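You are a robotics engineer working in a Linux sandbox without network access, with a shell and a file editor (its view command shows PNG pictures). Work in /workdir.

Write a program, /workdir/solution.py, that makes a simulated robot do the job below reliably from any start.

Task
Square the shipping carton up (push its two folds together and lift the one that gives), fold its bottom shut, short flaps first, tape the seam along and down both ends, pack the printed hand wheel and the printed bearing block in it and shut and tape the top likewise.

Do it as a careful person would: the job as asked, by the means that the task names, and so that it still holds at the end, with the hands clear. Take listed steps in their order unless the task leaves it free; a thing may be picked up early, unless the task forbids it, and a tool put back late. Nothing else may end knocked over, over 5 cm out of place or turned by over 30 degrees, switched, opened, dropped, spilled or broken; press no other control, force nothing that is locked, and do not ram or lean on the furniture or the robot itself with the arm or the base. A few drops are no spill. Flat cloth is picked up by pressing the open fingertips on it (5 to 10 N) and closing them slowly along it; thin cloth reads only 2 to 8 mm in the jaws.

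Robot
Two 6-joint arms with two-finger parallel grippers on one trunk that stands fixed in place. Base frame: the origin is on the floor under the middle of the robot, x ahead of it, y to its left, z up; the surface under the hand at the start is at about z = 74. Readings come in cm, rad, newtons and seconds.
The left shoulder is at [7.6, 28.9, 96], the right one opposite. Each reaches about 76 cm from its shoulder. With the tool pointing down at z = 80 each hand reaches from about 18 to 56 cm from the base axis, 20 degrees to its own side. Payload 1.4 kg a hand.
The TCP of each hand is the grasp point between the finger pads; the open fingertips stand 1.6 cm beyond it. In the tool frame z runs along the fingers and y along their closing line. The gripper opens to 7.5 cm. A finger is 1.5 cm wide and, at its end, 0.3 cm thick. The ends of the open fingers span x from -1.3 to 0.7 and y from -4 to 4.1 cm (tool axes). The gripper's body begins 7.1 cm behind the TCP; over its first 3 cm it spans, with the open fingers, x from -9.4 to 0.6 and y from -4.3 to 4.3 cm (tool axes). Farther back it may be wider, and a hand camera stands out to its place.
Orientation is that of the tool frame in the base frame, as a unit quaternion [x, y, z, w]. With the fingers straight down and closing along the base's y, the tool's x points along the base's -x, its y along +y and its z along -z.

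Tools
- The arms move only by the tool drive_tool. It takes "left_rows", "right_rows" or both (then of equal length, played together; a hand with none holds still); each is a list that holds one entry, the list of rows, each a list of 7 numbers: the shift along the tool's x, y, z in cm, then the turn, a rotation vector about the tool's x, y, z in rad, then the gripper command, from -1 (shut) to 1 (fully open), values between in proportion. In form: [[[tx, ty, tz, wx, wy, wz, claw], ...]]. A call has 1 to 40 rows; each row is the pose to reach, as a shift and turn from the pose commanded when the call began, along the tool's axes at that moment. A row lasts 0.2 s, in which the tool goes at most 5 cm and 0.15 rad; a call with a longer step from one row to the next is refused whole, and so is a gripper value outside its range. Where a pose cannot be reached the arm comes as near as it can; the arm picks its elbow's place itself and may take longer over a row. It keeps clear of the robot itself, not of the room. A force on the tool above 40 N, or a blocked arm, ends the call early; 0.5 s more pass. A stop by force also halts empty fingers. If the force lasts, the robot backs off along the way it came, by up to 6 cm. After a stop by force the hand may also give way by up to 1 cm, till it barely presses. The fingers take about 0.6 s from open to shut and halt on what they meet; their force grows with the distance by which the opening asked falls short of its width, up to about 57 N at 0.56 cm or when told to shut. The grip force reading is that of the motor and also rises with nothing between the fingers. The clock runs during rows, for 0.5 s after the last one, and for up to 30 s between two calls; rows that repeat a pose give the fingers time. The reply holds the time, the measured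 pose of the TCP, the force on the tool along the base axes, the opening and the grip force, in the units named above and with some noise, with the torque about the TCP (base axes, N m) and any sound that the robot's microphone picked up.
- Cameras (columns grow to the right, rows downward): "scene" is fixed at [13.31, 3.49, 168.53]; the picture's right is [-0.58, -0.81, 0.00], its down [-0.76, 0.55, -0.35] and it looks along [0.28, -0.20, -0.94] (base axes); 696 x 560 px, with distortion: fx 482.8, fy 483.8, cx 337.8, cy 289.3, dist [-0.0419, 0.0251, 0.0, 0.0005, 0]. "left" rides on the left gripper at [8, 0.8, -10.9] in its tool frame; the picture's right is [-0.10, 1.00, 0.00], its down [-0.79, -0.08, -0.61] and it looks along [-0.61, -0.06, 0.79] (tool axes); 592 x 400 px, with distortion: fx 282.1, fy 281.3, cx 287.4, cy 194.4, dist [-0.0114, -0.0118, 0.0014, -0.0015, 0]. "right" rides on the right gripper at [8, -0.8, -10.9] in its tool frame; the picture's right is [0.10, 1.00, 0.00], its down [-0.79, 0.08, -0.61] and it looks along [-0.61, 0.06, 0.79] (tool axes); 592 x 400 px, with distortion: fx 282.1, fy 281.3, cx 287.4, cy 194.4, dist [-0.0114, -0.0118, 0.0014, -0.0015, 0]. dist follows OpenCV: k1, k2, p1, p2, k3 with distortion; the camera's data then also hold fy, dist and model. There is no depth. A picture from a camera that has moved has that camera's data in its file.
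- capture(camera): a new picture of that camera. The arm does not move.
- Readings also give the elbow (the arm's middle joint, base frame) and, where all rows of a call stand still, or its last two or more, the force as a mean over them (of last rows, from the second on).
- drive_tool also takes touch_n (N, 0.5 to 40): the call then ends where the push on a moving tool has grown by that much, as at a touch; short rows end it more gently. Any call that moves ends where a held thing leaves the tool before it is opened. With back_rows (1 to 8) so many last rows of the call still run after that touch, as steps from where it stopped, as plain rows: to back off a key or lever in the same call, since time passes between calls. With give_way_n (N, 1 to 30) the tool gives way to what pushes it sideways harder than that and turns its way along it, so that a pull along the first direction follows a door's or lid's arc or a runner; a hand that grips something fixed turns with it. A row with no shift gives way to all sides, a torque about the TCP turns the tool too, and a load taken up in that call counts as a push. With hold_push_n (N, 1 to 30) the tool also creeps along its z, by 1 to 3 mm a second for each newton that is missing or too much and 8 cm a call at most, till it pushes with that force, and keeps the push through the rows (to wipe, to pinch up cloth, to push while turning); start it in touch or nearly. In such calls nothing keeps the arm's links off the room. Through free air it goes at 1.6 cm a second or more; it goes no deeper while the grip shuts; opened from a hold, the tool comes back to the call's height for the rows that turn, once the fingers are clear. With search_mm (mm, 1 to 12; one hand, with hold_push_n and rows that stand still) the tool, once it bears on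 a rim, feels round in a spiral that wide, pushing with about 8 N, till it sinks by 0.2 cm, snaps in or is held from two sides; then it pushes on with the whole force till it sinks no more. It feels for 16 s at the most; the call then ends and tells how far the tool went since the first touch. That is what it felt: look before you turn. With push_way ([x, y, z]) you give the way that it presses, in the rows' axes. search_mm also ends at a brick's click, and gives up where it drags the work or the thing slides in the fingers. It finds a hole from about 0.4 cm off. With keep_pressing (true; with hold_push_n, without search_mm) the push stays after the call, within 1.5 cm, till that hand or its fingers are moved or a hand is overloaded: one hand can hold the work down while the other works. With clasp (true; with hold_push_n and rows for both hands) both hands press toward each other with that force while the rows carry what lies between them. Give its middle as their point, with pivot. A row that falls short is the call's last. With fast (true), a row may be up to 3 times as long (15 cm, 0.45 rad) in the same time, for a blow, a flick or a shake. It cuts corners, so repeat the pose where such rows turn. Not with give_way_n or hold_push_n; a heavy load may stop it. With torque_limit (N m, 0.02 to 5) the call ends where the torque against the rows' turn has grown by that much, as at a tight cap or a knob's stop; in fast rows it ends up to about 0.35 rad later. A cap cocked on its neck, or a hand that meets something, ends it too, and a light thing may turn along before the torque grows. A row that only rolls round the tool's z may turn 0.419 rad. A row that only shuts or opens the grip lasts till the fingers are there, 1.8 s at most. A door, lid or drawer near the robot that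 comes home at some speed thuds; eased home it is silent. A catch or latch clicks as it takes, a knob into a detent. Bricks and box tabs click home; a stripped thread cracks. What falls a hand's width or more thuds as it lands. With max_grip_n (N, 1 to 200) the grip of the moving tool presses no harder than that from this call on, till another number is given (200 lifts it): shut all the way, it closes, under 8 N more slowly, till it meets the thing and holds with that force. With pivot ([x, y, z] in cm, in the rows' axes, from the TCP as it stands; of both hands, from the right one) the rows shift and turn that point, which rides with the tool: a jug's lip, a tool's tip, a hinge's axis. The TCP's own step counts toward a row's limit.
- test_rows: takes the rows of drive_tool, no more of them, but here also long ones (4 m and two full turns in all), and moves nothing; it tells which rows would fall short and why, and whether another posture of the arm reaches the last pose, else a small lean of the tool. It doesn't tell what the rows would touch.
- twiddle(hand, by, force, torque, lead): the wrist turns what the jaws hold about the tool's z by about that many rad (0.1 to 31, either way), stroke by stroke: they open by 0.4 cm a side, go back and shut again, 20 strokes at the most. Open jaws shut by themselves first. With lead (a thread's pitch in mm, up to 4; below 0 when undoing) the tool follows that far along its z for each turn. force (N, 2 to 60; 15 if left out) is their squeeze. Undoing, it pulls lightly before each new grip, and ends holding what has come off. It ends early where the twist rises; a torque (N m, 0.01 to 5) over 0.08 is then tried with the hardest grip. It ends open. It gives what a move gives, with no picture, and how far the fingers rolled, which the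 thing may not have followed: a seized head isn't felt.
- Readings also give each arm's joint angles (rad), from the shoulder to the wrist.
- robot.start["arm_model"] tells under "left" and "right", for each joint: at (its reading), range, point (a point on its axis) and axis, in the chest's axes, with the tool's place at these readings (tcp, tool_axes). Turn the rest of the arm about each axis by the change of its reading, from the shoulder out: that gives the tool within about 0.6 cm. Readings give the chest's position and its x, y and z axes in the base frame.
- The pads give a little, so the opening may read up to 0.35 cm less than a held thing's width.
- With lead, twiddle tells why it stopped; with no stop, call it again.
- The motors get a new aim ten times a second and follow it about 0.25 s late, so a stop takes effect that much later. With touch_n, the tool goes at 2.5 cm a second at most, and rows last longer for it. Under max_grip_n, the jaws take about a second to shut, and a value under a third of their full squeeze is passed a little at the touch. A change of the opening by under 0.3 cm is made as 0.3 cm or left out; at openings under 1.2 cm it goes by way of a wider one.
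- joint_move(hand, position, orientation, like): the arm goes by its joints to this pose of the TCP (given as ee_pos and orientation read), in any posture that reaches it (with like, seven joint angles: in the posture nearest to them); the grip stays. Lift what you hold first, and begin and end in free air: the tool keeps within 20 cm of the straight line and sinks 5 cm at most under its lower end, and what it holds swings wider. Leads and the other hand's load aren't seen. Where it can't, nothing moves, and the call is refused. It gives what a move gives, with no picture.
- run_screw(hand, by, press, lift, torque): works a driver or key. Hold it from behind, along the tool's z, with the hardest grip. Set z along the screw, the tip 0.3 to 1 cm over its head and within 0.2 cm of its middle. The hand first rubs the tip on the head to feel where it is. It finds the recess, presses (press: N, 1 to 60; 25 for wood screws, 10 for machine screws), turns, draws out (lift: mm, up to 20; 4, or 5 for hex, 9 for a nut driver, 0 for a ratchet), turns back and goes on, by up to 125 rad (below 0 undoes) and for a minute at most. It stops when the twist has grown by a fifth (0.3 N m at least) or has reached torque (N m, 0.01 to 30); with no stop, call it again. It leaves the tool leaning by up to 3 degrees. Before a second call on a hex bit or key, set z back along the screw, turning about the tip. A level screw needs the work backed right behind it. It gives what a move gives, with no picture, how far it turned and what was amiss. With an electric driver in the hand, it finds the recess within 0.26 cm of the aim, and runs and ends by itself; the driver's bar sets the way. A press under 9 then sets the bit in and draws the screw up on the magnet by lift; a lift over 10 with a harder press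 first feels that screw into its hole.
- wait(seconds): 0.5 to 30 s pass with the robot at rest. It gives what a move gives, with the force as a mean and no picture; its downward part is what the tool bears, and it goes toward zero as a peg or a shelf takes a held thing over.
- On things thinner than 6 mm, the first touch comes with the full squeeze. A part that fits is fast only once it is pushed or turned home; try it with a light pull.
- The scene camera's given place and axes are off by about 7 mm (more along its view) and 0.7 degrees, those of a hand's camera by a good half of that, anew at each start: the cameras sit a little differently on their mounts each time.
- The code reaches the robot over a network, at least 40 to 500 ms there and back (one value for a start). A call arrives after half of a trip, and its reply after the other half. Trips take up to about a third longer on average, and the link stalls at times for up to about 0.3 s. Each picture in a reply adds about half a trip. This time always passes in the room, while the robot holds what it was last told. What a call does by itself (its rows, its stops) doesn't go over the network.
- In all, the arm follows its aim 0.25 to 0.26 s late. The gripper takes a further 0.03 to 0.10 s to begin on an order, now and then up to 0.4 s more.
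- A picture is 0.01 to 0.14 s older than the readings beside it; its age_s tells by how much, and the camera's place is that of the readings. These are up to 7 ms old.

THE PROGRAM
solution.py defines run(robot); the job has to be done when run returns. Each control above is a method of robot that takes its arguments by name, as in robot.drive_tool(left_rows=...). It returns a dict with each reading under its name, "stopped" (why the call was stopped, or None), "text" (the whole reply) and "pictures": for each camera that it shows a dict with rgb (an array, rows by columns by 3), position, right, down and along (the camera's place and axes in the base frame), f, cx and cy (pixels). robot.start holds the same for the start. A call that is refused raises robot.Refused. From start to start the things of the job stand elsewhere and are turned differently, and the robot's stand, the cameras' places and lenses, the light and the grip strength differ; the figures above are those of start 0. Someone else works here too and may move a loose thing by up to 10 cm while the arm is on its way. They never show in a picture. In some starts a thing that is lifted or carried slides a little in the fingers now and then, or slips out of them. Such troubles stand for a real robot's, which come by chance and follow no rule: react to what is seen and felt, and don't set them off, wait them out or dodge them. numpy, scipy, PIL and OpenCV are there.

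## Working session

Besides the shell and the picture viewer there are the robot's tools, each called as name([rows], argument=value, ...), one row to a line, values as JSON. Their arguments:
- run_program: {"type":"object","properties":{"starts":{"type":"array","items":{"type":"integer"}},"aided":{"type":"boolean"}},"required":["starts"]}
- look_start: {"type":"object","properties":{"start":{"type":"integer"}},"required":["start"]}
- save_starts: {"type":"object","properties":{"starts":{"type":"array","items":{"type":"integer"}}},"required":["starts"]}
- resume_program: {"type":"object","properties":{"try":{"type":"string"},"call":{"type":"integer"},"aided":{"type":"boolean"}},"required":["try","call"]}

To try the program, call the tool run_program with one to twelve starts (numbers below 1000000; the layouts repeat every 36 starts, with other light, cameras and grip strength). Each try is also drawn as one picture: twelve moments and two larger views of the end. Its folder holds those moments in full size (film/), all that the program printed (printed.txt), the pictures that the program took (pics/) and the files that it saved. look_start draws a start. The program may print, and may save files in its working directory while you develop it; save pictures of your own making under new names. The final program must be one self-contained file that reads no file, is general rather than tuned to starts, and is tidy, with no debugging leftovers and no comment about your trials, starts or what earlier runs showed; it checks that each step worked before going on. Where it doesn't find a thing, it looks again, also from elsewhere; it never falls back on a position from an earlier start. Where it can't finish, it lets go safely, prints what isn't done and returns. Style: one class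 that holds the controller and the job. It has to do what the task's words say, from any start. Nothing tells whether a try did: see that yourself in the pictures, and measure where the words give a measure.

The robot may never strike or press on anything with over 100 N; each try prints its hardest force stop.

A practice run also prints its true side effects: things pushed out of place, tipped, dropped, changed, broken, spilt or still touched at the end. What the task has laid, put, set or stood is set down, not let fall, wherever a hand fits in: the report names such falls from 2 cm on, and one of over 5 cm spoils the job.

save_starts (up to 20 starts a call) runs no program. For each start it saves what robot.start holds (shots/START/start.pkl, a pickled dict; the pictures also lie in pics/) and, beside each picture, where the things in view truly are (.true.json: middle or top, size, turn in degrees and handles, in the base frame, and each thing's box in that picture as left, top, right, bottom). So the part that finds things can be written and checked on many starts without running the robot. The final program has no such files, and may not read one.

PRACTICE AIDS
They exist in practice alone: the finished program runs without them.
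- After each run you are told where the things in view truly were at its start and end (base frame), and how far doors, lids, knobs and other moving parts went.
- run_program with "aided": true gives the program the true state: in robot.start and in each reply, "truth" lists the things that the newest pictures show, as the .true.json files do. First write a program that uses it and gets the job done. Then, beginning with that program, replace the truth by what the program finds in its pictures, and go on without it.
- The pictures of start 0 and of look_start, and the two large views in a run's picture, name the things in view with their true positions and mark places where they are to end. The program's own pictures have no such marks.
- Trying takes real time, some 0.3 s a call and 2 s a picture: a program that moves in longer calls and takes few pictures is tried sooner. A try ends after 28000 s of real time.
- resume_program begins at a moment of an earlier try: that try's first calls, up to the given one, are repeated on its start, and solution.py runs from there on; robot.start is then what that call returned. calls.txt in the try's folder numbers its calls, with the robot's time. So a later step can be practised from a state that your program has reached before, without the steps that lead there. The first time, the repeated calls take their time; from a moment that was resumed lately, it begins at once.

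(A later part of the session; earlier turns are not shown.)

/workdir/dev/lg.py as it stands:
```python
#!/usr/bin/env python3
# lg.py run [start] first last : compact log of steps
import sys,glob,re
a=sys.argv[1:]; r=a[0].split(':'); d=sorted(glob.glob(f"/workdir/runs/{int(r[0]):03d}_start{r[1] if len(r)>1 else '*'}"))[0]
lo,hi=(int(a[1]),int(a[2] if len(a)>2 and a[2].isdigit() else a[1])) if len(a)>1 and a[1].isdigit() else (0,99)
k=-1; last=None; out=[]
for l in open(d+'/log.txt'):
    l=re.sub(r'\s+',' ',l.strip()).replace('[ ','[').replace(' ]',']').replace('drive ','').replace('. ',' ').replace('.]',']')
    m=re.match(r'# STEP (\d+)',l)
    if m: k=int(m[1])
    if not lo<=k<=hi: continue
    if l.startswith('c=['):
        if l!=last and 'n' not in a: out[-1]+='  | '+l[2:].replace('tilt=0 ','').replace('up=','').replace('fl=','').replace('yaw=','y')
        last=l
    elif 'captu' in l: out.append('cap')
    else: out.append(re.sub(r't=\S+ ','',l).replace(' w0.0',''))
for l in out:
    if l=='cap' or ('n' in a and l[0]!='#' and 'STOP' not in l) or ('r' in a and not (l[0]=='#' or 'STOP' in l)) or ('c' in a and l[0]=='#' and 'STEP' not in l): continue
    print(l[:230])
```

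```bash
cd /workdir; cat runs/106_start126/printed.txt; python3 dev/lg.py 106:126 0 30 n | cut -c1-200 | awk 'BEGIN{n=0} /ROLL/{n++; if(n>75) next} {print}' | head -120
```

```text
T9 tape the bottom @277: the gun does not meet the carton tape>tape_near_end>feel
T11 tape the bottom @423: the gun does not meet the carton tape>tape_near_end>feel
T13 tape the bottom @577: the gun does not meet the carton tape>tape_near_end>feel
T14 tape the bottom @721: the gun does not meet the carton tape>tape_near_end>feel
T16 tape the bottom @880: the gun does not meet the carton tape>tape_near_end>feel
Not done: could not tape the bottom nor do what comes after it. Last trouble: the gun does not meet the carton
# STEP 0 find the things call 0
# TIPS [42.3 -12.8 82.1] tilt55 az59 y-0.0 [3.7 5.6] 0.78
# TIPS [42.5 -12.7 82.2] tilt55 az74 y0.0 [4.4 5.6] 0.78
# PLAN edge 24.75 side 19.25 leaflet [67.9 -19.3 74] -14 lens [4.1 5.6] st 42,-7,-25 45,-1,-13
# STEP 1 open the flat carton call 11
# CLOSE block [47.5 10.4 75.7] -16 [0.2 -0.7 0]
# CLOSE wheel [35.7 8.6 75.5] 0 [0.2 -0.7 0]
# SEEN c=[45.9 -15.5 74.4] up=+b yaw=-1 tilsh=2 fl=0 0 0 0|0 0 0 0 mis0.03 ERR [0.1 -0.8] 1 sh-0
# STEP 2 open the flat carton call 35
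# SEEN c=[47 -9.9 81.1] up=+b yaw=-4 tilsh=65 fl=0 0 0 0|0 0 0 0 mis0.03 ERR [0 -0.5] 0 sh3 block[-0.1 -1.1]
# STEP 3 stand the carton up call 71
# SEEN c=[41.4 -8.9 86.6] up=-t yaw=83 tilsh=63 fl=-2 1 1 1|0 0 0 0 mis0.05 ERR [-0 -0.2] 0 sh-2
# STEP 4 square the carton call 82
# TIPS 21.1
# TIPS 16.6
# TIPS 19.7
# TIPS 10.6
# TIPS 14.2
# SEEN c=[42.7 -7.4 86.6] up=-t yaw=89 tilsh=89 fl=-3 44 5 53|0 0 0 0 mis0.06 ERR [0.3 -0.4] 1 sh-2
# STEP 5 fold the short bottom flaps call 95
# SEEN c=[42.6 -7.7 86.6] up=-t yaw=90 tilsh=89 fl=-3 90 4 90|0 0 0 0 mis0.07 ERR [0.1 -0.4] 0 sh-1
# STEP 6 turn the carton for its long bottom flaps call 102
# SEEN c=[43.1 -6.9 86.6] up=-t yaw=153 tilsh=89 fl=1 88 0 95|0 0 0 0 mis0.04 ERR [-0 -0.3] 2 sh2
# STEP 7 fold the long bottom flaps call 112
# SEEN c=[43.2 -7.2 86.6] up=-t yaw=154 tilsh=87 fl=55 88 58 95|0 0 0 0 mis0.03 ERR [-0 -0.3] 1 sh-0
# STEP 8 lay the gun ready call 131
# CLOSE gun [51.4 -52.3 76.9] 4 [0.6 -0.8 0]
# SEEN c=[43.2 -7.2 86.6] up=-t yaw=154 tilsh=87 fl=55 88 59 95|0 0 0 0 mis0.03 ERR [-0.1 -0.3] 1 sh-0
# STEP 9 tape the bottom call 140
# CLOSE gun [41.7 -48.7 76.9] 25 [-0.1 -0.8 0]
# ROLL [7.5 -6 3.2] 86 [0 0 0] read [8.3 -5.8 3.5] true~ [8.6 -6.4 2.6] off [0 0 0]
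# ROLL [7.5 -6 1.2] 86 [-0 -0 -3.5] read [7.6 -5.6 1.7] true~ [7.9 -6.4 0.7] off [0 0 0]
# FEEL [0 0 0.5]
# ROLL [14.9 0 -3] 88 [0 0 0] read [14.9 -0.3 -2.3] true~ [15.2 -0.8 -3.2] off [0 0 0.5]
# ROLL [12.9 0 -3] 88 [-2.5 -0 -0] read [14 0.1 -2.5] true~ [14.1 -0.8 -3.7] off [0 0 0.5]
# FEEL [1.1 0 0.5]
# ROLL [12.9 0 -2.6] 88 [-4.5 -0 -0] read [14.5 -0.1 -2.3] true~ [14.2 -1.1 -3.4] off [1.1 0 0.5]
# ROLL [12.9 0 -4] 88 [-4.5 -0 -0] read [14.5 -0 -3.4] true~ [14.2 -1 -4.7] off [1.1 0 0.5]
# ROLL [12.9 0 -5.2] 88 [-4.5 -0 -0] read [14.4 0.1 -4.6] true~ [14.2 -1 -5.8] off [1.1 0 0.5]
# ROLL [12.9 0 -4] 88 [-4.5 -0 -0] read [14.5 0.1 -3.9] true~ [14.2 -1 -5.1] off [1.1 0 0.5]
# ROLL [12.9 0 -2.6] 88 [-4.5 -0 -0] read [14.5 -0.1 -2.1] true~ [14.2 -1.1 -3.4] off [1.1 0 0.5]
# ROLL [12.9 0 -0.9] 88 [-4.5 -0 -0] read [14.4 0 -0.4] true~ [14.2 -1.1 -1.7] off [1.1 0 0.5]
# ROLL [13.7 0 -2.6] 88 [0 0 0] read [15 1 -2] true~ [15.4 0.4 -3] off [1.1 0.9 0.5]
# ROLL [12.9 0 -2.6] 88 [-4.5 -0 -0] read [14.3 0.5 -2.3] true~ [14.2 -0.5 -3.5] off [1.1 0.9 0.5] RIP
# ROLL [12.9 0 -4] 88 [-4.5 -0 -0] read [14.3 0.8 -3.3] true~ [14.3 -0.2 -4.6] off [1.1 0.9 0.5]
# ROLL [12.9 0 -5.2] 88 [-4.5 -0 -0] read [14.3 0.9 -4.6] true~ [14.2 -0.1 -5.8] off [1.1 0.9 0.5] RIP
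# ROLL [12.9 0 -4] 88 [-4.5 -0 -0] read [14.3 0.9 -3.9] true~ [14.3 -0.1 -5.2] off [1.1 0.9 0.5]
# ROLL [12.9 0 -2.6] 88 [-4.5 -0 -0] read [14.3 0.8 -2.1] true~ [14.2 -0.2 -3.4] off [1.1 0.9 0.5] RIP
# ROLL [12.9 0 -0.9] 88 [-4.5 -0 -0] read [14.2 0.9 -0.6] true~ [14.3 -0 -1.8] off [1.1 0.9 0.5] RIP
# ROLL [13.7 0 -0.5] 88 [0 0 0] read [15.7 1.2 0.5] true~ [16.1 0.7 -0.5] off [1.1 0.9 0.5]
# ROLL [13.2 0 3.2] 86 [0 0 0] read [14.3 0.6 3.6] true~ [15 -0 2.5] off [1.1 0.9 0.5]
# ROLL [7.6 0 3.2] 83 [0 0 0] read [9 1.2 3.7] true~ [9.7 0.4 2.5] off [1.1 0.9 0.5]
# ROLL [7.6 0 1.2] 83 [-0 -0 -3.5] read [8.5 1 2.1] true~ [9.1 0.1 0.7] off [1.1 0.9 0.5] RIP
# ROLL [7.6 0 1.2] 82 [-0 -0 -7] read [8.5 0.8 2.3] true~ [8.9 -0.1 0.7] off [1.1 0.9 0.9]
# ROLL [8.4 0 1.2] 82 [-0 -0 -7] read [8.6 0.8 2] true~ [8.9 -0.1 0.6] off [1.1 0.9 0.6]
# ROLL [9.1 0 1.2] 83 [-0 -0 -7] read [8.6 0.8 1.8] true~ [9 -0 0.6] off [1.1 0.9 0.3]
# ROLL [9.7 0 1.2] 83 [-0 -0 -7] read [8.8 0.7 1.6] true~ [9.3 -0.1 0.5] off [1.1 0.9 0.1]
# ROLL [10.2 0 1.2] 83 [-0 -0 -7] read [9.8 0.6 1.5] true~ [10.3 -0.1 0.4] off [1.1 0.9 -0.1] RIP
# ROLL [7.6 0 1.2] 82 [-0 -0 -7] read [9.8 1.9 2.1] true~ [10.4 0.4 0.7] off [1.1 0.9 -0.2] RIP
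# ROLL [6.7 0 1.2] 81 [-0 -0 -7] read [10 1.4 2.4] true~ [10.4 0.2 0.6] off [1.1 0.9 0.4]
# ROLL [5.8 0 1.2] 80 [-0 -0 -7] read [8.4 0.8 2.6] true~ [8.7 -0.3 0.8] off [1.1 0.9 0.7]
# ROLL [4.9 0 1.2] 80 [-0 -0 -7] read [6.3 0.5 2.6] true~ [6.7 -2 0.8] off [1.1 0.9 0.9]
# ROLL [4 0 1.2] 79 [-0 -0 -7] read [5.4 1 2.7] true~ [5.8 -1.6 0.8] off [1.1 0.9 0.9]
# ROLL [5.8 0 1.2] 80 [-0 -0 -7] read [5.3 1.5 2.3] true~ [5.8 -0 0.7] off [1.1 1.8 1] RIP
# ROLL [4.9 0 1.2] 80 [-0 -0 -7] read [5.3 2.3 2.5] true~ [5.9 -1.1 0.8] off [1.1 1.8 0.6]
# ROLL [4 0 1.2] 79 [-0 -0 -7] read [5.4 1.9 2.6] true~ [6 -0.9 0.8] off [1.1 1.8 0.8]
# ROLL [3.1 0 1.2] 78 [-0 -0 -7] read [5.2 1.7 2.8] true~ [5.7 -1 0.9] off [1.1 1.8 0.9]
# ROLL [4.9 0 1.2] 80 [-0 -0 -7] read [5.1 2 2.4] true~ [5.6 -1.1 0.8] off [1.1 2.7 1.1]
# ROLL [4 0 1.2] 79 [-0 -0 -7] read [4.9 3 2.6] true~ [5.6 -0.3 0.8] off [1.1 2.7 0.7]
# ROLL [3.1 0 1.2] 78 [-0 -0 -7] read [5 2.7 2.8] true~ [5.5 -0.3 0.9] off [1.1 2.7 0.9]
# ROLL [4.9 0 1.2] 80 [-0 -0 -7] read [5.3 0.6 2.3] true~ [5.6 -2.9 0.8] off [1.1 0.9 1.1]
# ROLL [4 0 1.2] 79 [-0 -0 -7] read [5 1.2 2.5] true~ [5.5 -2.8 0.8] off [1.1 0.9 0.6]
# ROLL [3.1 0 1.2] 78 [-0 -0 -7] read [5.1 1.2 2.7] true~ [5.5 -2.5 0.8] off [1.1 0.9 0.8]
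# ROLL [4.9 0 1.2] 80 [-0 -0 -7] read [5.1 2.8 2.5] true~ [5.7 0.1 0.9] off [1.1 3.6 1]
# ROLL [4 0 1.2] 79 [-0 -0 -7] read [4.9 3.7 2.6] true~ [5.7 -0.3 0.9] off [1.1 3.6 0.8]
# ROLL [3.1 0 1.2] 78 [-0 -0 -7] read [5 3.9 2.9] true~ [5.7 -0.1 0.9] off [1.1 3.6 0.9]
# ROLL [4.9 0 1.2] 80 [-0 -0 -7] read [5.4 -0.4 2.1] true~ [5.7 -4.4 0.8] off [1.1 0 1.2]
# ROLL [4 0 1.2] 79 [-0 -0 -7] read [5.2 0.6 2.3] true~ [5.7 -4 0.8] off [1.1 0 0.4]
# ROLL [3.1 0 1.2] 78 [-0 -0 -7] read [5.3 0.1 2.5] true~ [5.6 -4.3 0.8] off [1.1 0 0.6]
# ROLL [2.2 0 1.2] 76 [-0 -0 -7] read [4.5 1.8 3.1] true~ [5.1 -2.7 1.1] off [1.1 1.8 0.8]
# ROLL [1.3 0 1.2] 74 [-0 -0 -7] read [2.8 1.9 3.3] true~ [3.4 -2.8 1.2] off [1.1 1.8 1.4]
# ROLL [0.4 0 1.2] 71 [-0 -0 -7] read [1.4 1.6 3.5] true~ [1.9 -3.3 1.2] off [1.1 1.8 1.6]
# ROLL [2.2 0 1.2] 76 [-0 -0 -7] read [1.7 2.2 2.8] true~ [2.2 -2.7 1] off [1.1 2.7 1.8]
# ROLL [1.3 0 1.2] 74 [-0 -0 -7] read [1.9 3.5 3.2] true~ [2.7 -1.6 1.1] off [1.1 2.7 1.1]
# ROLL [0.4 0 1.2] 71 [-0 -0 -7] read [2 2.8 3.4] true~ [2.6 -1.8 1.2] off [1.1 2.7 1.5]
# ROLL [2.2 0 1.2] 76 [-0 -0 -7] read [2.8 -0.2 2.4] true~ [3.1 -4.9 0.9] off [1.1 0.9 1.7]
# ROLL [1.3 0 1.2] 74 [-0 -0 -7] read [2.8 1.9 3] true~ [3.4 -3.3 1.1] off [1.1 0.9 0.7]
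# ROLL [0.4 0 1.2] 71 [-0 -0 -7] read [2.5 1.1 3.3] true~ [3 -3.9 1.1] off [1.1 0.9 1.3]
# ROLL [2.2 0 1.2] 76 [-0 -0 -7] read [2.8 2.7 2.9] true~ [3.4 -1.9 1] off [1.1 3.6 1.6]
# ROLL [1.3 0 1.2] 74 [-0 -0 -7] read [2.6 4 3.3] true~ [3.3 -1.1 1.2] off [1.1 3.6 1.2]
# ROLL [0.4 0 1.2] 71 [-0 -0 -7] read [2.5 3.6 3.6] true~ [3 -1.2 1.3] off [1.1 3.6 1.6]
# ROLL [2.2 0 1.2] 76 [-0 -0 -7] read [1.7 -1.1 2.2] true~ [1.9 -5.9 0.8] off [1.1 0 1.9]
# ROLL [1.3 0 1.2] 74 [-0 -0 -7] read [1.4 -0.4 2.3] true~ [1.9 -5.9 0.8] off [1.1 0 1.9]
# ROLL [0.4 0 1.2] 71 [-0 -0 -7] read [1.3 0.3 2.4] true~ [1.8 -5.7 0.8] off [1.1 0 1.9]
# ROLL [-0.5 0 1.2] 69 [-0 -0 -7] read [1.2 1.9 2.7] true~ [1.8 -5.1 0.9] off [1.1 1.8 1.9]
# ROLL [-1.4 0 1.2] 67 [-0 -0 -7] read [1.1 2.9 3.3] true~ [1.6 -4.5 1.1] off [1.1 1.8 1]
# ROLL [-2.3 0 1.2] 64 [-0 -0 -7] read [-0.6 1.5 3.3] true~ [-0 -6 1.1] off [1.1 1.8 1.6]
# ROLL [-0.5 0 1.2] 69 [-0 -0 -7] read [-0.1 2.2 2.5] true~ [0.2 -5.5 0.9] off [1.1 2.7 1.6]
# ROLL [-1.4 0 1.2] 67 [-0 -0 -7] read [-0.3 3.5 2.8] true~ [0.2 -5 1] off [1.1 2.7 0.8]
# ROLL [-2.3 0 1.2] 64 [-0 -0 -7] read [-0.5 2.7 2.9] true~ [-0 -5.8 0.9] off [1.1 2.7 1.1]
# ROLL [-0.5 0 1.2] 69 [-0 -0 -7] read [-0.3 -0.8 1] true~ [-0.1 -6.9 -0.7] off [1.1 0.9 1.2] SNAP
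# ROLL [-1.4 0 1.2] 67 [-0 -0 -7] read [-0.7 -0.1 0.6] true~ [-0.4 -6.9 -0.9] off [1.1 0.9 1.2]
# ROLL [-2.3 0 1.2] 64 [-0 -0 -7] read [-1.1 0.5 0.4] true~ [-0.8 -6.9 -1.1] off [1.1 0.9 1.2]
# ROLL [-0.5 0 1.2] 69 [-0 -0 -7] read [-1.3 3.6 -0.2] true~ [-0.8 -5.1 -0.5] off [1.1 3.6 1.2]
# ROLL [-1.4 0 1.2] 67 [-0 -0 -7] read [-1.4 3.8 -0.2] true~ [-0.9 -5.4 -0.6] off [1.1 3.6 1.2]
# ROLL [-2.3 0 1.2] 64 [-0 -0 -7] read [-1.3 3.6 -0.2] true~ [-0.9 -5.7 -1] off [1.1 3.6 1.2]
# ROLL [-0.5 0 1.2] 69 [-0 -0 -7] read [-0.2 -1.8 -1.4] true~ [-0.1 -10.7 -0.5] off [1.1 0 1.2]
# T9 tape the bottom @277: the gun does not meet the carton tape>tape_near_end>feel
# LOOSE
# SEEN c=[43.7 -6.1 86.6] up=-t yaw=152 tilsh=89 fl=91 88 88 95|0 0 0 0 mis0.03 ERR [0.1 -0.4] 1 sh0
# STEP 10 lay the gun ready call 290
# CLOSE gun [42.4 -48.7 76.9] 20 [0.3 -0.4 0]
# SEEN c=[43.7 -6 86.6] up=-t yaw=152 tilsh=89 fl=91 88 86 95|0 0 0 0 mis0.03 ERR [0.1 -0.4] 1 sh1
# STEP 11 tape the bottom call 299
# CLOSE gun [41.8 -50.1 76.9] 25 [-0.1 -0.9 0]
# FEEL [0 0 0.1]
# FEEL [1.3 0 0.1]
# T11 tape the bottom @423: the gun does not meet the carton tape>tape_near_end>feel
# LOOSE
# SEEN c=[44.9 -4.7 86.6] up=-t yaw=149 tilsh=89 fl=89 88 90 95|0 0 0 0 mis0.04 ERR [0 -0.6] 1 sh0
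```

```bash
cd /workdir; python3 dev/lg.py 106:126 11 11 n | cut -c1-140 | sed 's/\[-0 -0 /[/; s/# ROLL //' | head -64; ls runs/106_start126 | grep -v -e '^cap' -e '^state'; ls runs/106_start126/film
```

```text
# STEP 11 tape the bottom call 299
# CLOSE gun [41.8 -50.1 76.9] 25 [-0.1 -0.9 0]
[7.5 -6 3.2] 86 [0 0 0] read [8.3 -5.7 3.5] true~ [8.3 -6.3 3] off [0 0 0]
[7.5 -6 1.2] 86 [-3.5] read [7.3 -6 1.3] true~ [7.4 -6.7 0.6] off [0 0 0]
# FEEL [0 0 0.1]
[14.9 0 -3] 88 [0 0 0] read [15.1 0.1 -3] true~ [15.3 -0.6 -3.5] off [0 0 0.1]
[12.9 0 -3] 88 [-2.5 -0 -0] read [14.2 0.2 -2.7] true~ [14.1 -0.8 -3.6] off [0 0 0.1]
# FEEL [1.3 0 0.1]
[12.9 0 -2.6] 88 [-4.5 -0 -0] read [14.5 -0.1 -2.8] true~ [14.2 -1 -3.6] off [1.3 0 0.1]
[12.9 0 -4] 88 [-4.5 -0 -0] read [14.4 0 -3.9] true~ [14.1 -0.9 -4.7] off [1.3 0 0.1]
[12.9 0 -5.2] 88 [-4.5 -0 -0] read [14.5 0 -5] true~ [14.1 -1 -5.8] off [1.3 0 0.1]
[12.9 0 -4] 88 [-4.5 -0 -0] read [14.4 0 -4.4] true~ [14.2 -0.9 -5.2] off [1.3 0 0.1]
[12.9 0 -2.6] 88 [-4.5 -0 -0] read [14.5 -0.2 -2.7] true~ [14.1 -1.1 -3.5] off [1.3 0 0.1]
[12.9 0 -0.9] 88 [-4.5 -0 -0] read [14.4 -0 -0.7] true~ [14.2 -1 -1.5] off [1.3 0 0.1]
[13.7 0 -2.6] 88 [0 0 0] read [14.9 0.9 -2.8] true~ [15.1 0.3 -3.4] off [1.3 0.9 0.1]
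[12.9 0 -2.6] 88 [-4.5 -0 -0] read [14.4 0.9 -2.4] true~ [14.2 -0 -3.4] off [1.3 0.9 0.1] RIP
[12.9 0 -4] 88 [-4.5 -0 -0] read [14.4 0.9 -3.6] true~ [14.2 -0 -4.6] off [1.3 0.9 0.1]
[12.9 0 -5.2] 88 [-4.5 -0 -0] read [14.4 0.9 -5] true~ [14.2 -0 -6] off [1.3 0.9 0.1] RIP
[12.9 0 -4] 88 [-4.5 -0 -0] read [14.4 0.8 -4.3] true~ [14.2 -0.1 -5.3] off [1.3 0.9 0.1]
[12.9 0 -2.6] 88 [-4.5 -0 -0] read [14.4 0.8 -2.8] true~ [14.1 -0.1 -3.8] off [1.3 0.9 0.1] RIP
[12.9 0 -0.9] 88 [-4.5 -0 -0] read [14.4 0.8 -0.8] true~ [14.1 -0.1 -1.8] off [1.3 0.9 0.1] RIP
[13.7 0 -0.5] 88 [0 0 0] read [15.8 1.2 -0.4] true~ [15.9 0.7 -1] off [1.3 0.9 0.1]
[13.2 0 3.2] 86 [0 0 0] read [14.5 0.7 3.2] true~ [14.9 -0 2.5] off [1.3 0.9 0.1]
[7.6 0 3.2] 83 [0 0 0] read [9.2 1.2 3.4] true~ [9.5 0.5 2.6] off [1.3 0.9 0.1]
[7.6 0 1.2] 83 [-3.5] read [8.8 1.2 1.8] true~ [9 0.4 0.7] off [1.3 0.9 0.1] RIP
[7.6 0 1.2] 82 [-7] read [8.7 0.9 2] true~ [8.8 -0 0.7] off [1.3 0.9 0.6]
[8.4 0 1.2] 82 [-7] read [8.9 0.6 1.8] true~ [8.9 -0.1 0.7] off [1.3 0.9 0.3]
[9.1 0 1.2] 83 [-7] read [8.9 0.7 1.6] true~ [9 0.1 0.6] off [1.3 0.9 0.1]
[9.7 0 1.2] 83 [-7] read [8.9 0.9 1.3] true~ [9.2 0.2 0.5] off [1.3 0.9 -0.1]
[10.2 0 1.2] 83 [-7] read [10.1 0.9 1.3] true~ [10.4 0.2 0.5] off [1.3 0.9 -0.4] RIP
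[7.6 0 1.2] 82 [-7] read [10.4 1.4 1.9] true~ [10.6 0.3 0.6] off [1.3 0.9 -0.4]
[6.7 0 1.2] 81 [-7] read [9.9 0.9 2.1] true~ [10 -0.1 0.7] off [1.3 0.9 0.2] RIP
[5.8 0 1.2] 80 [-7] read [8.4 1 2.3] true~ [8.5 -0.1 0.8] off [1.3 0.9 0.4] RIP
[4.9 0 1.2] 80 [-7] read [6.4 0.8 2.4] true~ [6.5 -1.7 0.8] off [1.3 0.9 0.6]
[4 0 1.2] 79 [-7] read [5.6 0.9 2.5] true~ [5.7 -1.6 0.8] off [1.3 0.9 0.7]
[3.1 0 1.2] 78 [-7] read [4.2 0.9 2.6] true~ [4.3 -1.8 0.9] off [1.3 0.9 0.8]
[4.9 0 1.2] 80 [-7] read [4.3 1.3 2.1] true~ [4.4 -1.7 0.7] off [1.3 1.8 0.9] RIP
[4 0 1.2] 79 [-7] read [4.3 1.9 2.2] true~ [4.6 -1.3 0.7] off [1.3 1.8 0.4]
[3.1 0 1.2] 78 [-7] read [4.3 2 2.3] true~ [4.6 -1.2 0.8] off [1.3 1.8 0.5]
[2.2 0 1.2] 76 [-7] read [4.3 2.2 2.7] true~ [4.5 -0.8 1] off [1.3 1.8 0.6]
[4 0 1.2] 79 [-7] read [4.4 2 2.2] true~ [4.7 -1.1 0.7] off [1.3 2.7 1]
[3.1 0 1.2] 78 [-7] read [4.4 3.1 2.4] true~ [4.8 -0.5 0.8] off [1.3 2.7 0.5]
[2.2 0 1.2] 76 [-7] read [4.6 2.8 2.8] true~ [4.8 -0.5 1] off [1.3 2.7 0.7]
[4 0 1.2] 79 [-7] read [5 0.4 2.1] true~ [4.9 -3.5 0.8] off [1.3 0.9 1.1]
[3.1 0 1.2] 78 [-7] read [4.7 1.3 2.4] true~ [4.9 -2.9 0.9] off [1.3 0.9 0.4]
[2.2 0 1.2] 76 [-7] read [4.6 1.4 2.8] true~ [4.8 -2.6 1] off [1.3 0.9 0.7]
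[4 0 1.2] 79 [-7] read [4.4 2.8 2.3] true~ [4.8 -0.6 0.9] off [1.3 3.6 1.1]
[3.1 0 1.2] 78 [-7] read [4.3 3.8 2.6] true~ [4.7 -0.1 0.9] off [1.3 3.6 0.6]
[2.2 0 1.2] 76 [-7] read [4.3 3.8 2.9] true~ [4.7 0.1 1] off [1.3 3.6 0.9]
[4 0 1.2] 79 [-7] read [4.2 -0.9 1.9] true~ [4.1 -5 0.8] off [1.3 0 1.2]
[3.1 0 1.2] 78 [-7] read [4 -0.5 1.9] true~ [4.1 -5 0.8] off [1.3 0 1.2]
[2.2 0 1.2] 76 [-7] read [4 1.5 2.5] true~ [4.2 -3.3 1] off [1.3 0 0.2]
[1.3 0 1.2] 74 [-7] read [4 1.7 3] true~ [4.1 -2.9 1.1] off [1.3 1.8 0.8]
[0.4 0 1.2] 71 [-7] read [2.3 1.6 3.2] true~ [2.4 -3.1 1.2] off [1.3 1.8 1.3]
[-0.5 0 1.2] 69 [-7] read [1.2 1.7 3.4] true~ [1.3 -3 1.3] off [1.3 1.8 1.5]
[1.3 0 1.2] 74 [-7] read [1.2 2.2 2.8] true~ [1.5 -2.5 1.1] off [1.3 2.7 1.7]
[0.4 0 1.2] 71 [-7] read [1.2 3.3 3.2] true~ [1.6 -1.4 1.2] off [1.3 2.7 1.1]
[-0.5 0 1.2] 69 [-7] read [1.1 2.8 3.4] true~ [1.4 -1.7 1.3] off [1.3 2.7 1.5]
[1.3 0 1.2] 74 [-7] read [1.9 0.2 2.5] true~ [1.9 -4.4 1] off [1.3 0.9 1.7]
[0.4 0 1.2] 71 [-7] read [2 2 3] true~ [2.1 -3.1 1.1] off [1.3 0.9 0.8]
[-0.5 0 1.2] 69 [-7] read [1.3 0.8 3.2] true~ [1.5 -4.1 1.2] off [1.3 0.9 1.3]
[1.3 0 1.2] 74 [-7] read [2 2.8 2.9] true~ [2.3 -1.5 1.2] off [1.3 3.6 1.5]
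[0.4 0 1.2] 71 [-7] read [1.8 3.8 3.3] true~ [2.2 -1.3 1.3] off [1.3 3.6 1.2]
[-0.5 0 1.2] 69 [-7] read [1.7 3.7 3.6] true~ [2 -1 1.4] off [1.3 3.6 1.6]
calls.txt
film
film.png
log.txt
pics
printed.txt
solution.py
00_0s.png
01_73s.png
02_171s.png
03_370s.png
04_542s.png
05_773s.png
06_1019s.png
07_1304s.png
08_1410s.png
09_1604s.png
10_1725s.png
11_1934s.png
```

View /workdir/runs/106_start126/film.png

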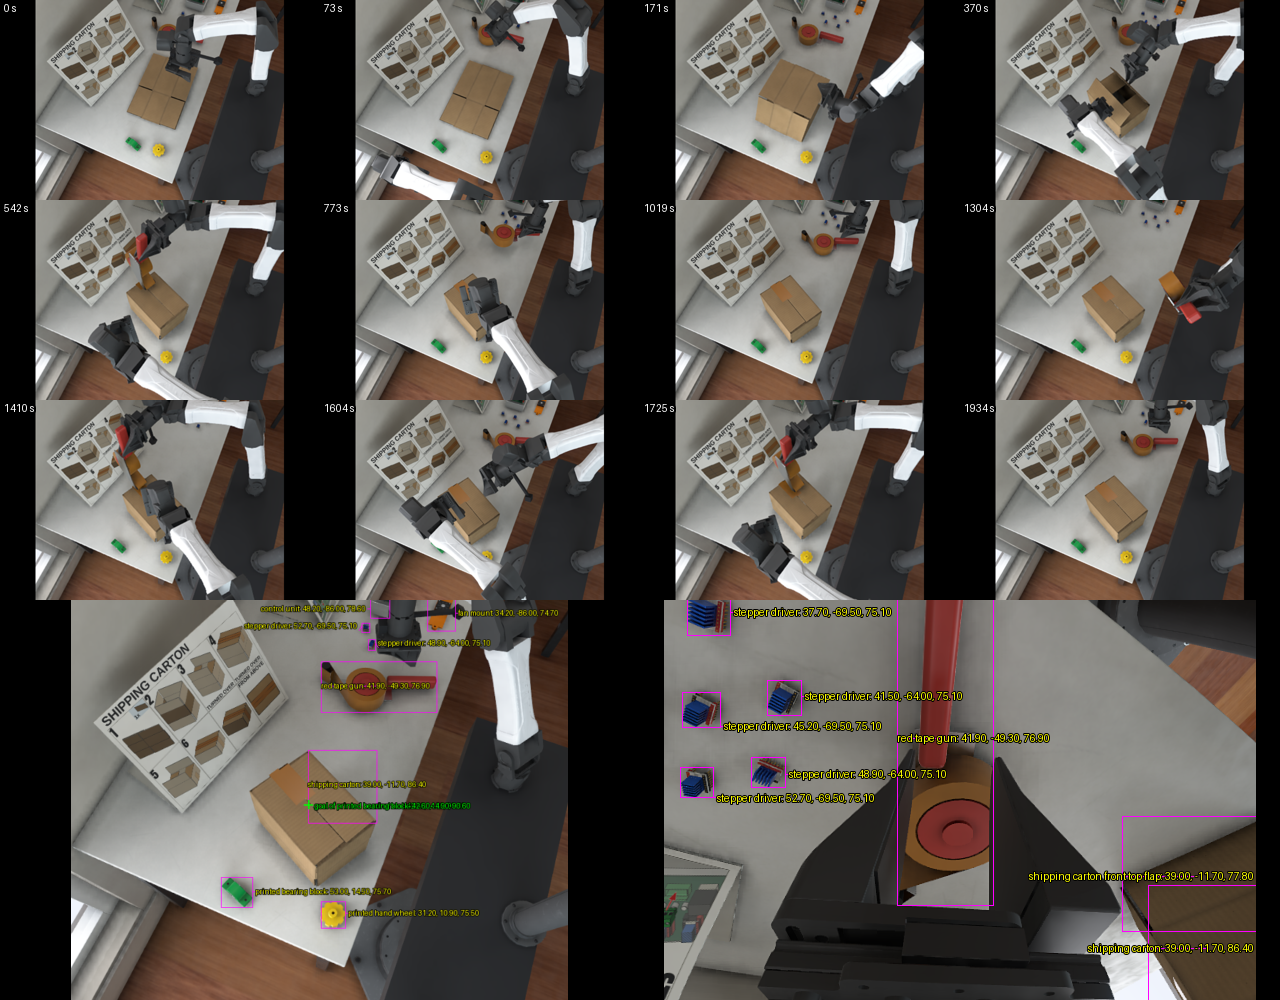

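```bash
cd /workdir; cat dev/build.py; cat dev/x5.py; cat dev/env.py; cat dev/data.py; ls runs/106_start126/cap* | head -5; python3 - <<'E'
import pickle,glob,json
f=sorted(glob.glob('runs/106_start126/cap*right.pkl'))[0]
d=pickle.load(open(f,'rb'))
print({k:v for k,v in d['pic'].items() if k!='rgb'})
for k,v in list(d['truth'].items())[:30]: print(json.dumps(v)[:260])
E
```

```text
#!/usr/bin/env python3
# build.py [stop=name_part] [steps=n] [run=NN start=S call=N] [chunk=n] [exp=xN] [final=1]
import sys,glob,pickle,base64; sys.path.insert(0,'/workdir/dev')
def build(args):
    cfg={k:(int(v) if v.isdigit() else v) for k,v in (a.split('=') for a in args)}
    if 'run' in cfg:
        run=glob.glob(f"/workdir/runs/{cfg['run']:03d}_start{cfg.get('start','*')}")[0]
        cfg['state']=base64.b64encode(open(f"{run}/state{cfg['call']:03d}.pkl",'rb').read()).decode()
        print("resume",run.split('/')[-1],"call",cfg['call'])
    src="".join(open(f).read() for f in sorted(glob.glob('/workdir/src/[1-5]*.py'))).rstrip()+"\n"
    if 'final' not in cfg: src+=f"CFG={cfg!r}\n"+open('/workdir/dev/devx.py').read()
    if 'exp' in cfg: src+="\n"+open(f"/workdir/dev/{cfg['exp']}.py").read()
    compile(src,'solution.py','exec'); return src
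if __name__=="__main__": src=build(sys.argv[1:]); open('/workdir/solution.py','w').write(src)
_fs=fingertip_shift
def fingertip_shift(b,pose):
    r=_fs(b,pose); open("log.txt","a").write(f"  # TIPS {pose[0]} tilt{np.degrees(np.arccos(-pose[1][2,2])):.0f} az{azimuth(pose[1][:,2]):.0f} y{pose[1][2,1]:.1f} {r[0]} {r[1]:.2f}\n"); return r
class Dev5(Dev):
    def survey(s):
        super().survey(); s.see_carton()
CFG["cls"]="Dev5"
import sys,glob,pickle; sys.path.insert(0,'/workdir/dev')
from build import build
exec(compile(build([]),'/tmp/s.py','exec')); open('/tmp/s.py','w').write(build([]))
def rundir(r):
    r=str(r).split(':'); return sorted(glob.glob(f"/workdir/runs/{int(r[0]):03d}_start{r[1] if len(r)>1 else '*'}"))[0]
exec(open('/workdir/dev/env.py').read())
def caps(runs=("081","088"),cam="scene"):
    for r in runs:
        for d in sorted(glob.glob(f"/workdir/runs/{r}_start*")):
            for f in sorted(glob.glob(d+f"/cap*_{cam}.pkl")):
                c=pickle.load(open(f,'rb')); c['file']=f; c['start']=int(d.split('start')[-1]); c['id']=f"{r}:{c['start']}:{f.split('cap')[-1][:3]}"; yield c
def sheet(ims,cols,path='/tmp/a.png'):
    while len(ims)%cols: ims.append(ims[0]*0)
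    cv2.imwrite(path,np.vstack([np.hstack(ims[i:i+cols]) for i in range(0,len(ims),cols)])[...,::-1])
def proj(pic,P):
    d=(np.asarray(P,float)-pic['position'])@np.column_stack([pic['right'],pic['down'],pic['along']])
    x,y=d[...,0]/d[...,2],d[...,1]/d[...,2]; k1,k2,p1,p2,k3=pic['dist']; r=x*x+y*y; g=1+r*(k1+r*(k2+r*k3))
    return np.stack([pic['cx']+pic['f']*(x*g+2*p1*x*y+p2*(r+2*x*x)),pic['cy']+pic['fy']*(y*g+p1*(r+2*y*y)+2*p2*x*y)],-1)
def crop(pic,centre,cm=22,size=200,img=None):
    u,v=proj(pic,centre); s=cm*pic['f']/((centre-pic['position'])@pic['along'])*2/size
    M=np.array([[s,0,u-s*size/2],[0,s,v-s*size/2]])
    return cv2.warpAffine(pic['rgb'] if img is None else img,M,(size,size),flags=cv2.WARP_INVERSE_MAP|cv2.INTER_LINEAR),lambda uv:(uv-M[:,2])/s
def truec(c):
    if not c['true']: return None
    t=Carton(*c['true']); f=np.where(np.isnan(t.flaps),c['flaps'],t.flaps)
    return t._replace(flaps=f[:,[1,0,3,2]] if int(c['id'][:3])<=88 else f)
def start_pics(rng=range(36)):
    for s in rng:
        S=pickle.load(open(f'/workdir/shots/{s}/start.pkl','rb')); yield s,S
def masked(c,grow=1.0):
    v=view_of(c['pic'])
    for h in HANDS:
        M,Rr=arm_balls(h,c['q'][h],c['width'][h],c['load'][h])
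        for u,r in zip(project(v,M),(Rr+grow)*v.lens[0]/np.maximum(depth(v,M),1)): cv2.circle(v.open,tuple(np.int32(u)),int(r),0,-1)
    return v
def drawc(im,f,view,carton,col=(255,0,0)):
    for q in panels(carton): cv2.polylines(im,[np.int32(16*f(project(view,q)))],True,col,1,cv2.LINE_AA,4)
runs/106_start126/cap002_scene.pkl
runs/106_start126/cap005_scene.pkl
runs/106_start126/cap008_scene.pkl
runs/106_start126/cap010_scene.pkl
runs/106_start126/cap011_scene.pkl
{'position': array([ 36.26, -54.91,  95.31]), 'right': array([-0.1298,  0.9915,  0.0019]), 'down': array([0.7811, 0.1011, 0.6162]), 'along': array([ 0.6108,  0.0814, -0.7877]), 'f': 282.1, 'cx': 287.4, 'cy': 194.4, 'fy': 281.3, 'dist': array([-0.0114, -0.0118,  0.0014, -0.0015,  0.    ]), 'model': 'radial', 'age_s': 0.05}
{"name": "shipping carton", "centre": [39.7, -13.7, 86.4], "size": [21.0, 9.6, 0.4], "yaw": -25.0, "tilt": 90, "foot_top_z": [81.6, 91.2]}
{"name": "printed hand wheel", "centre": [31.2, 10.9, 75.5], "size": [5.1, 5.1, 3.0], "yaw": 64.0, "tilt": 0, "foot_top_z": [74.0, 77.0]}
{"name": "printed bearing block", "centre": [53.0, 14.5, 75.7], "size": [7.2, 2.8, 3.4], "yaw": 162.0, "tilt": 0, "foot_top_z": [74.0, 77.4]}
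{"name": "red tape gun", "centre": [50.8, -51.5, 76.9], "size": [30.7, 12.5, 5.8], "yaw": 3.0, "tilt": 0, "foot_top_z": [74.0, 79.8], "handles": [[41.6, -53.7, 76.9]]}
{"name": "stepper driver", "centre": [52.7, -69.5, 75.1], "size": [1.5, 2.0, 2.3], "yaw": 100.0, "tilt": 0, "foot_top_z": [74.0, 76.3]}
{"name": "shipping carton back wall", "centre": [46.8, -0.1, 86.4], "moves": "turns", "axis": [0.0, 0.0, 1.0], "pivot": [56.2, -4.7, 86.4], "now": 92.6, "shut_open": [90.0, 0.0]}
{"name": "shipping carton back top flap", "centre": [46.8, -0.1, 77.8], "handles": [[46.8, -0.1, 74.8]], "moves": "turns", "axis": [-0.9, 0.43, 0.0], "pivot": [46.8, -0.1, 81.6], "now": 0.3, "shut_open": [90.0, 0.0]}
{"name": "shipping carton back bottom flap", "centre": [45.5, -2.9, 93.5], "handles": [[47.6, -6.5, 95.3]], "moves": "turns", "axis": [0.9, -0.43, 0.0], "pivot": [46.8, -0.1, 91.2], "now": 53.3, "shut_open": [90.0, 0.0]}
{"name": "control unit", "centre": [48.2, -86.0, 78.6], "size": [20.0, 11.0, 9.3], "yaw": -90.0, "tilt": 0, "foot_top_z": [74.0, 83.3]}
{"name": "shipping carton left wall", "centre": [33.6, -2.3, 86.4], "moves": "turns", "axis": [0.0, 0.0, 1.0], "pivot": [37.2, 4.2, 86.4], "now": 87.4, "shut_open": [90.0, 0.0]}
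{"name": "shipping carton left bottom flap", "centre": [36.9, -4.1, 90.5], "handles": [[40.7, -3.4, 90.3]], "moves": "turns", "axis": [0.47, 0.88, 0.0], "pivot": [33.6, -2.3, 90.8], "now": 94.2, "shut_open": [90.0, 0.0]}
{"name": "shipping carton left top flap", "centre": [33.6, -2.3, 78.2], "handles": [[33.6, -2.3, 75.2]], "moves": "turns", "axis": [-0.47, -0.88, 0.0], "pivot": [33.6, -2.3, 82.0], "now": -0.0, "shut_open": [90.0, 0.0]}
```

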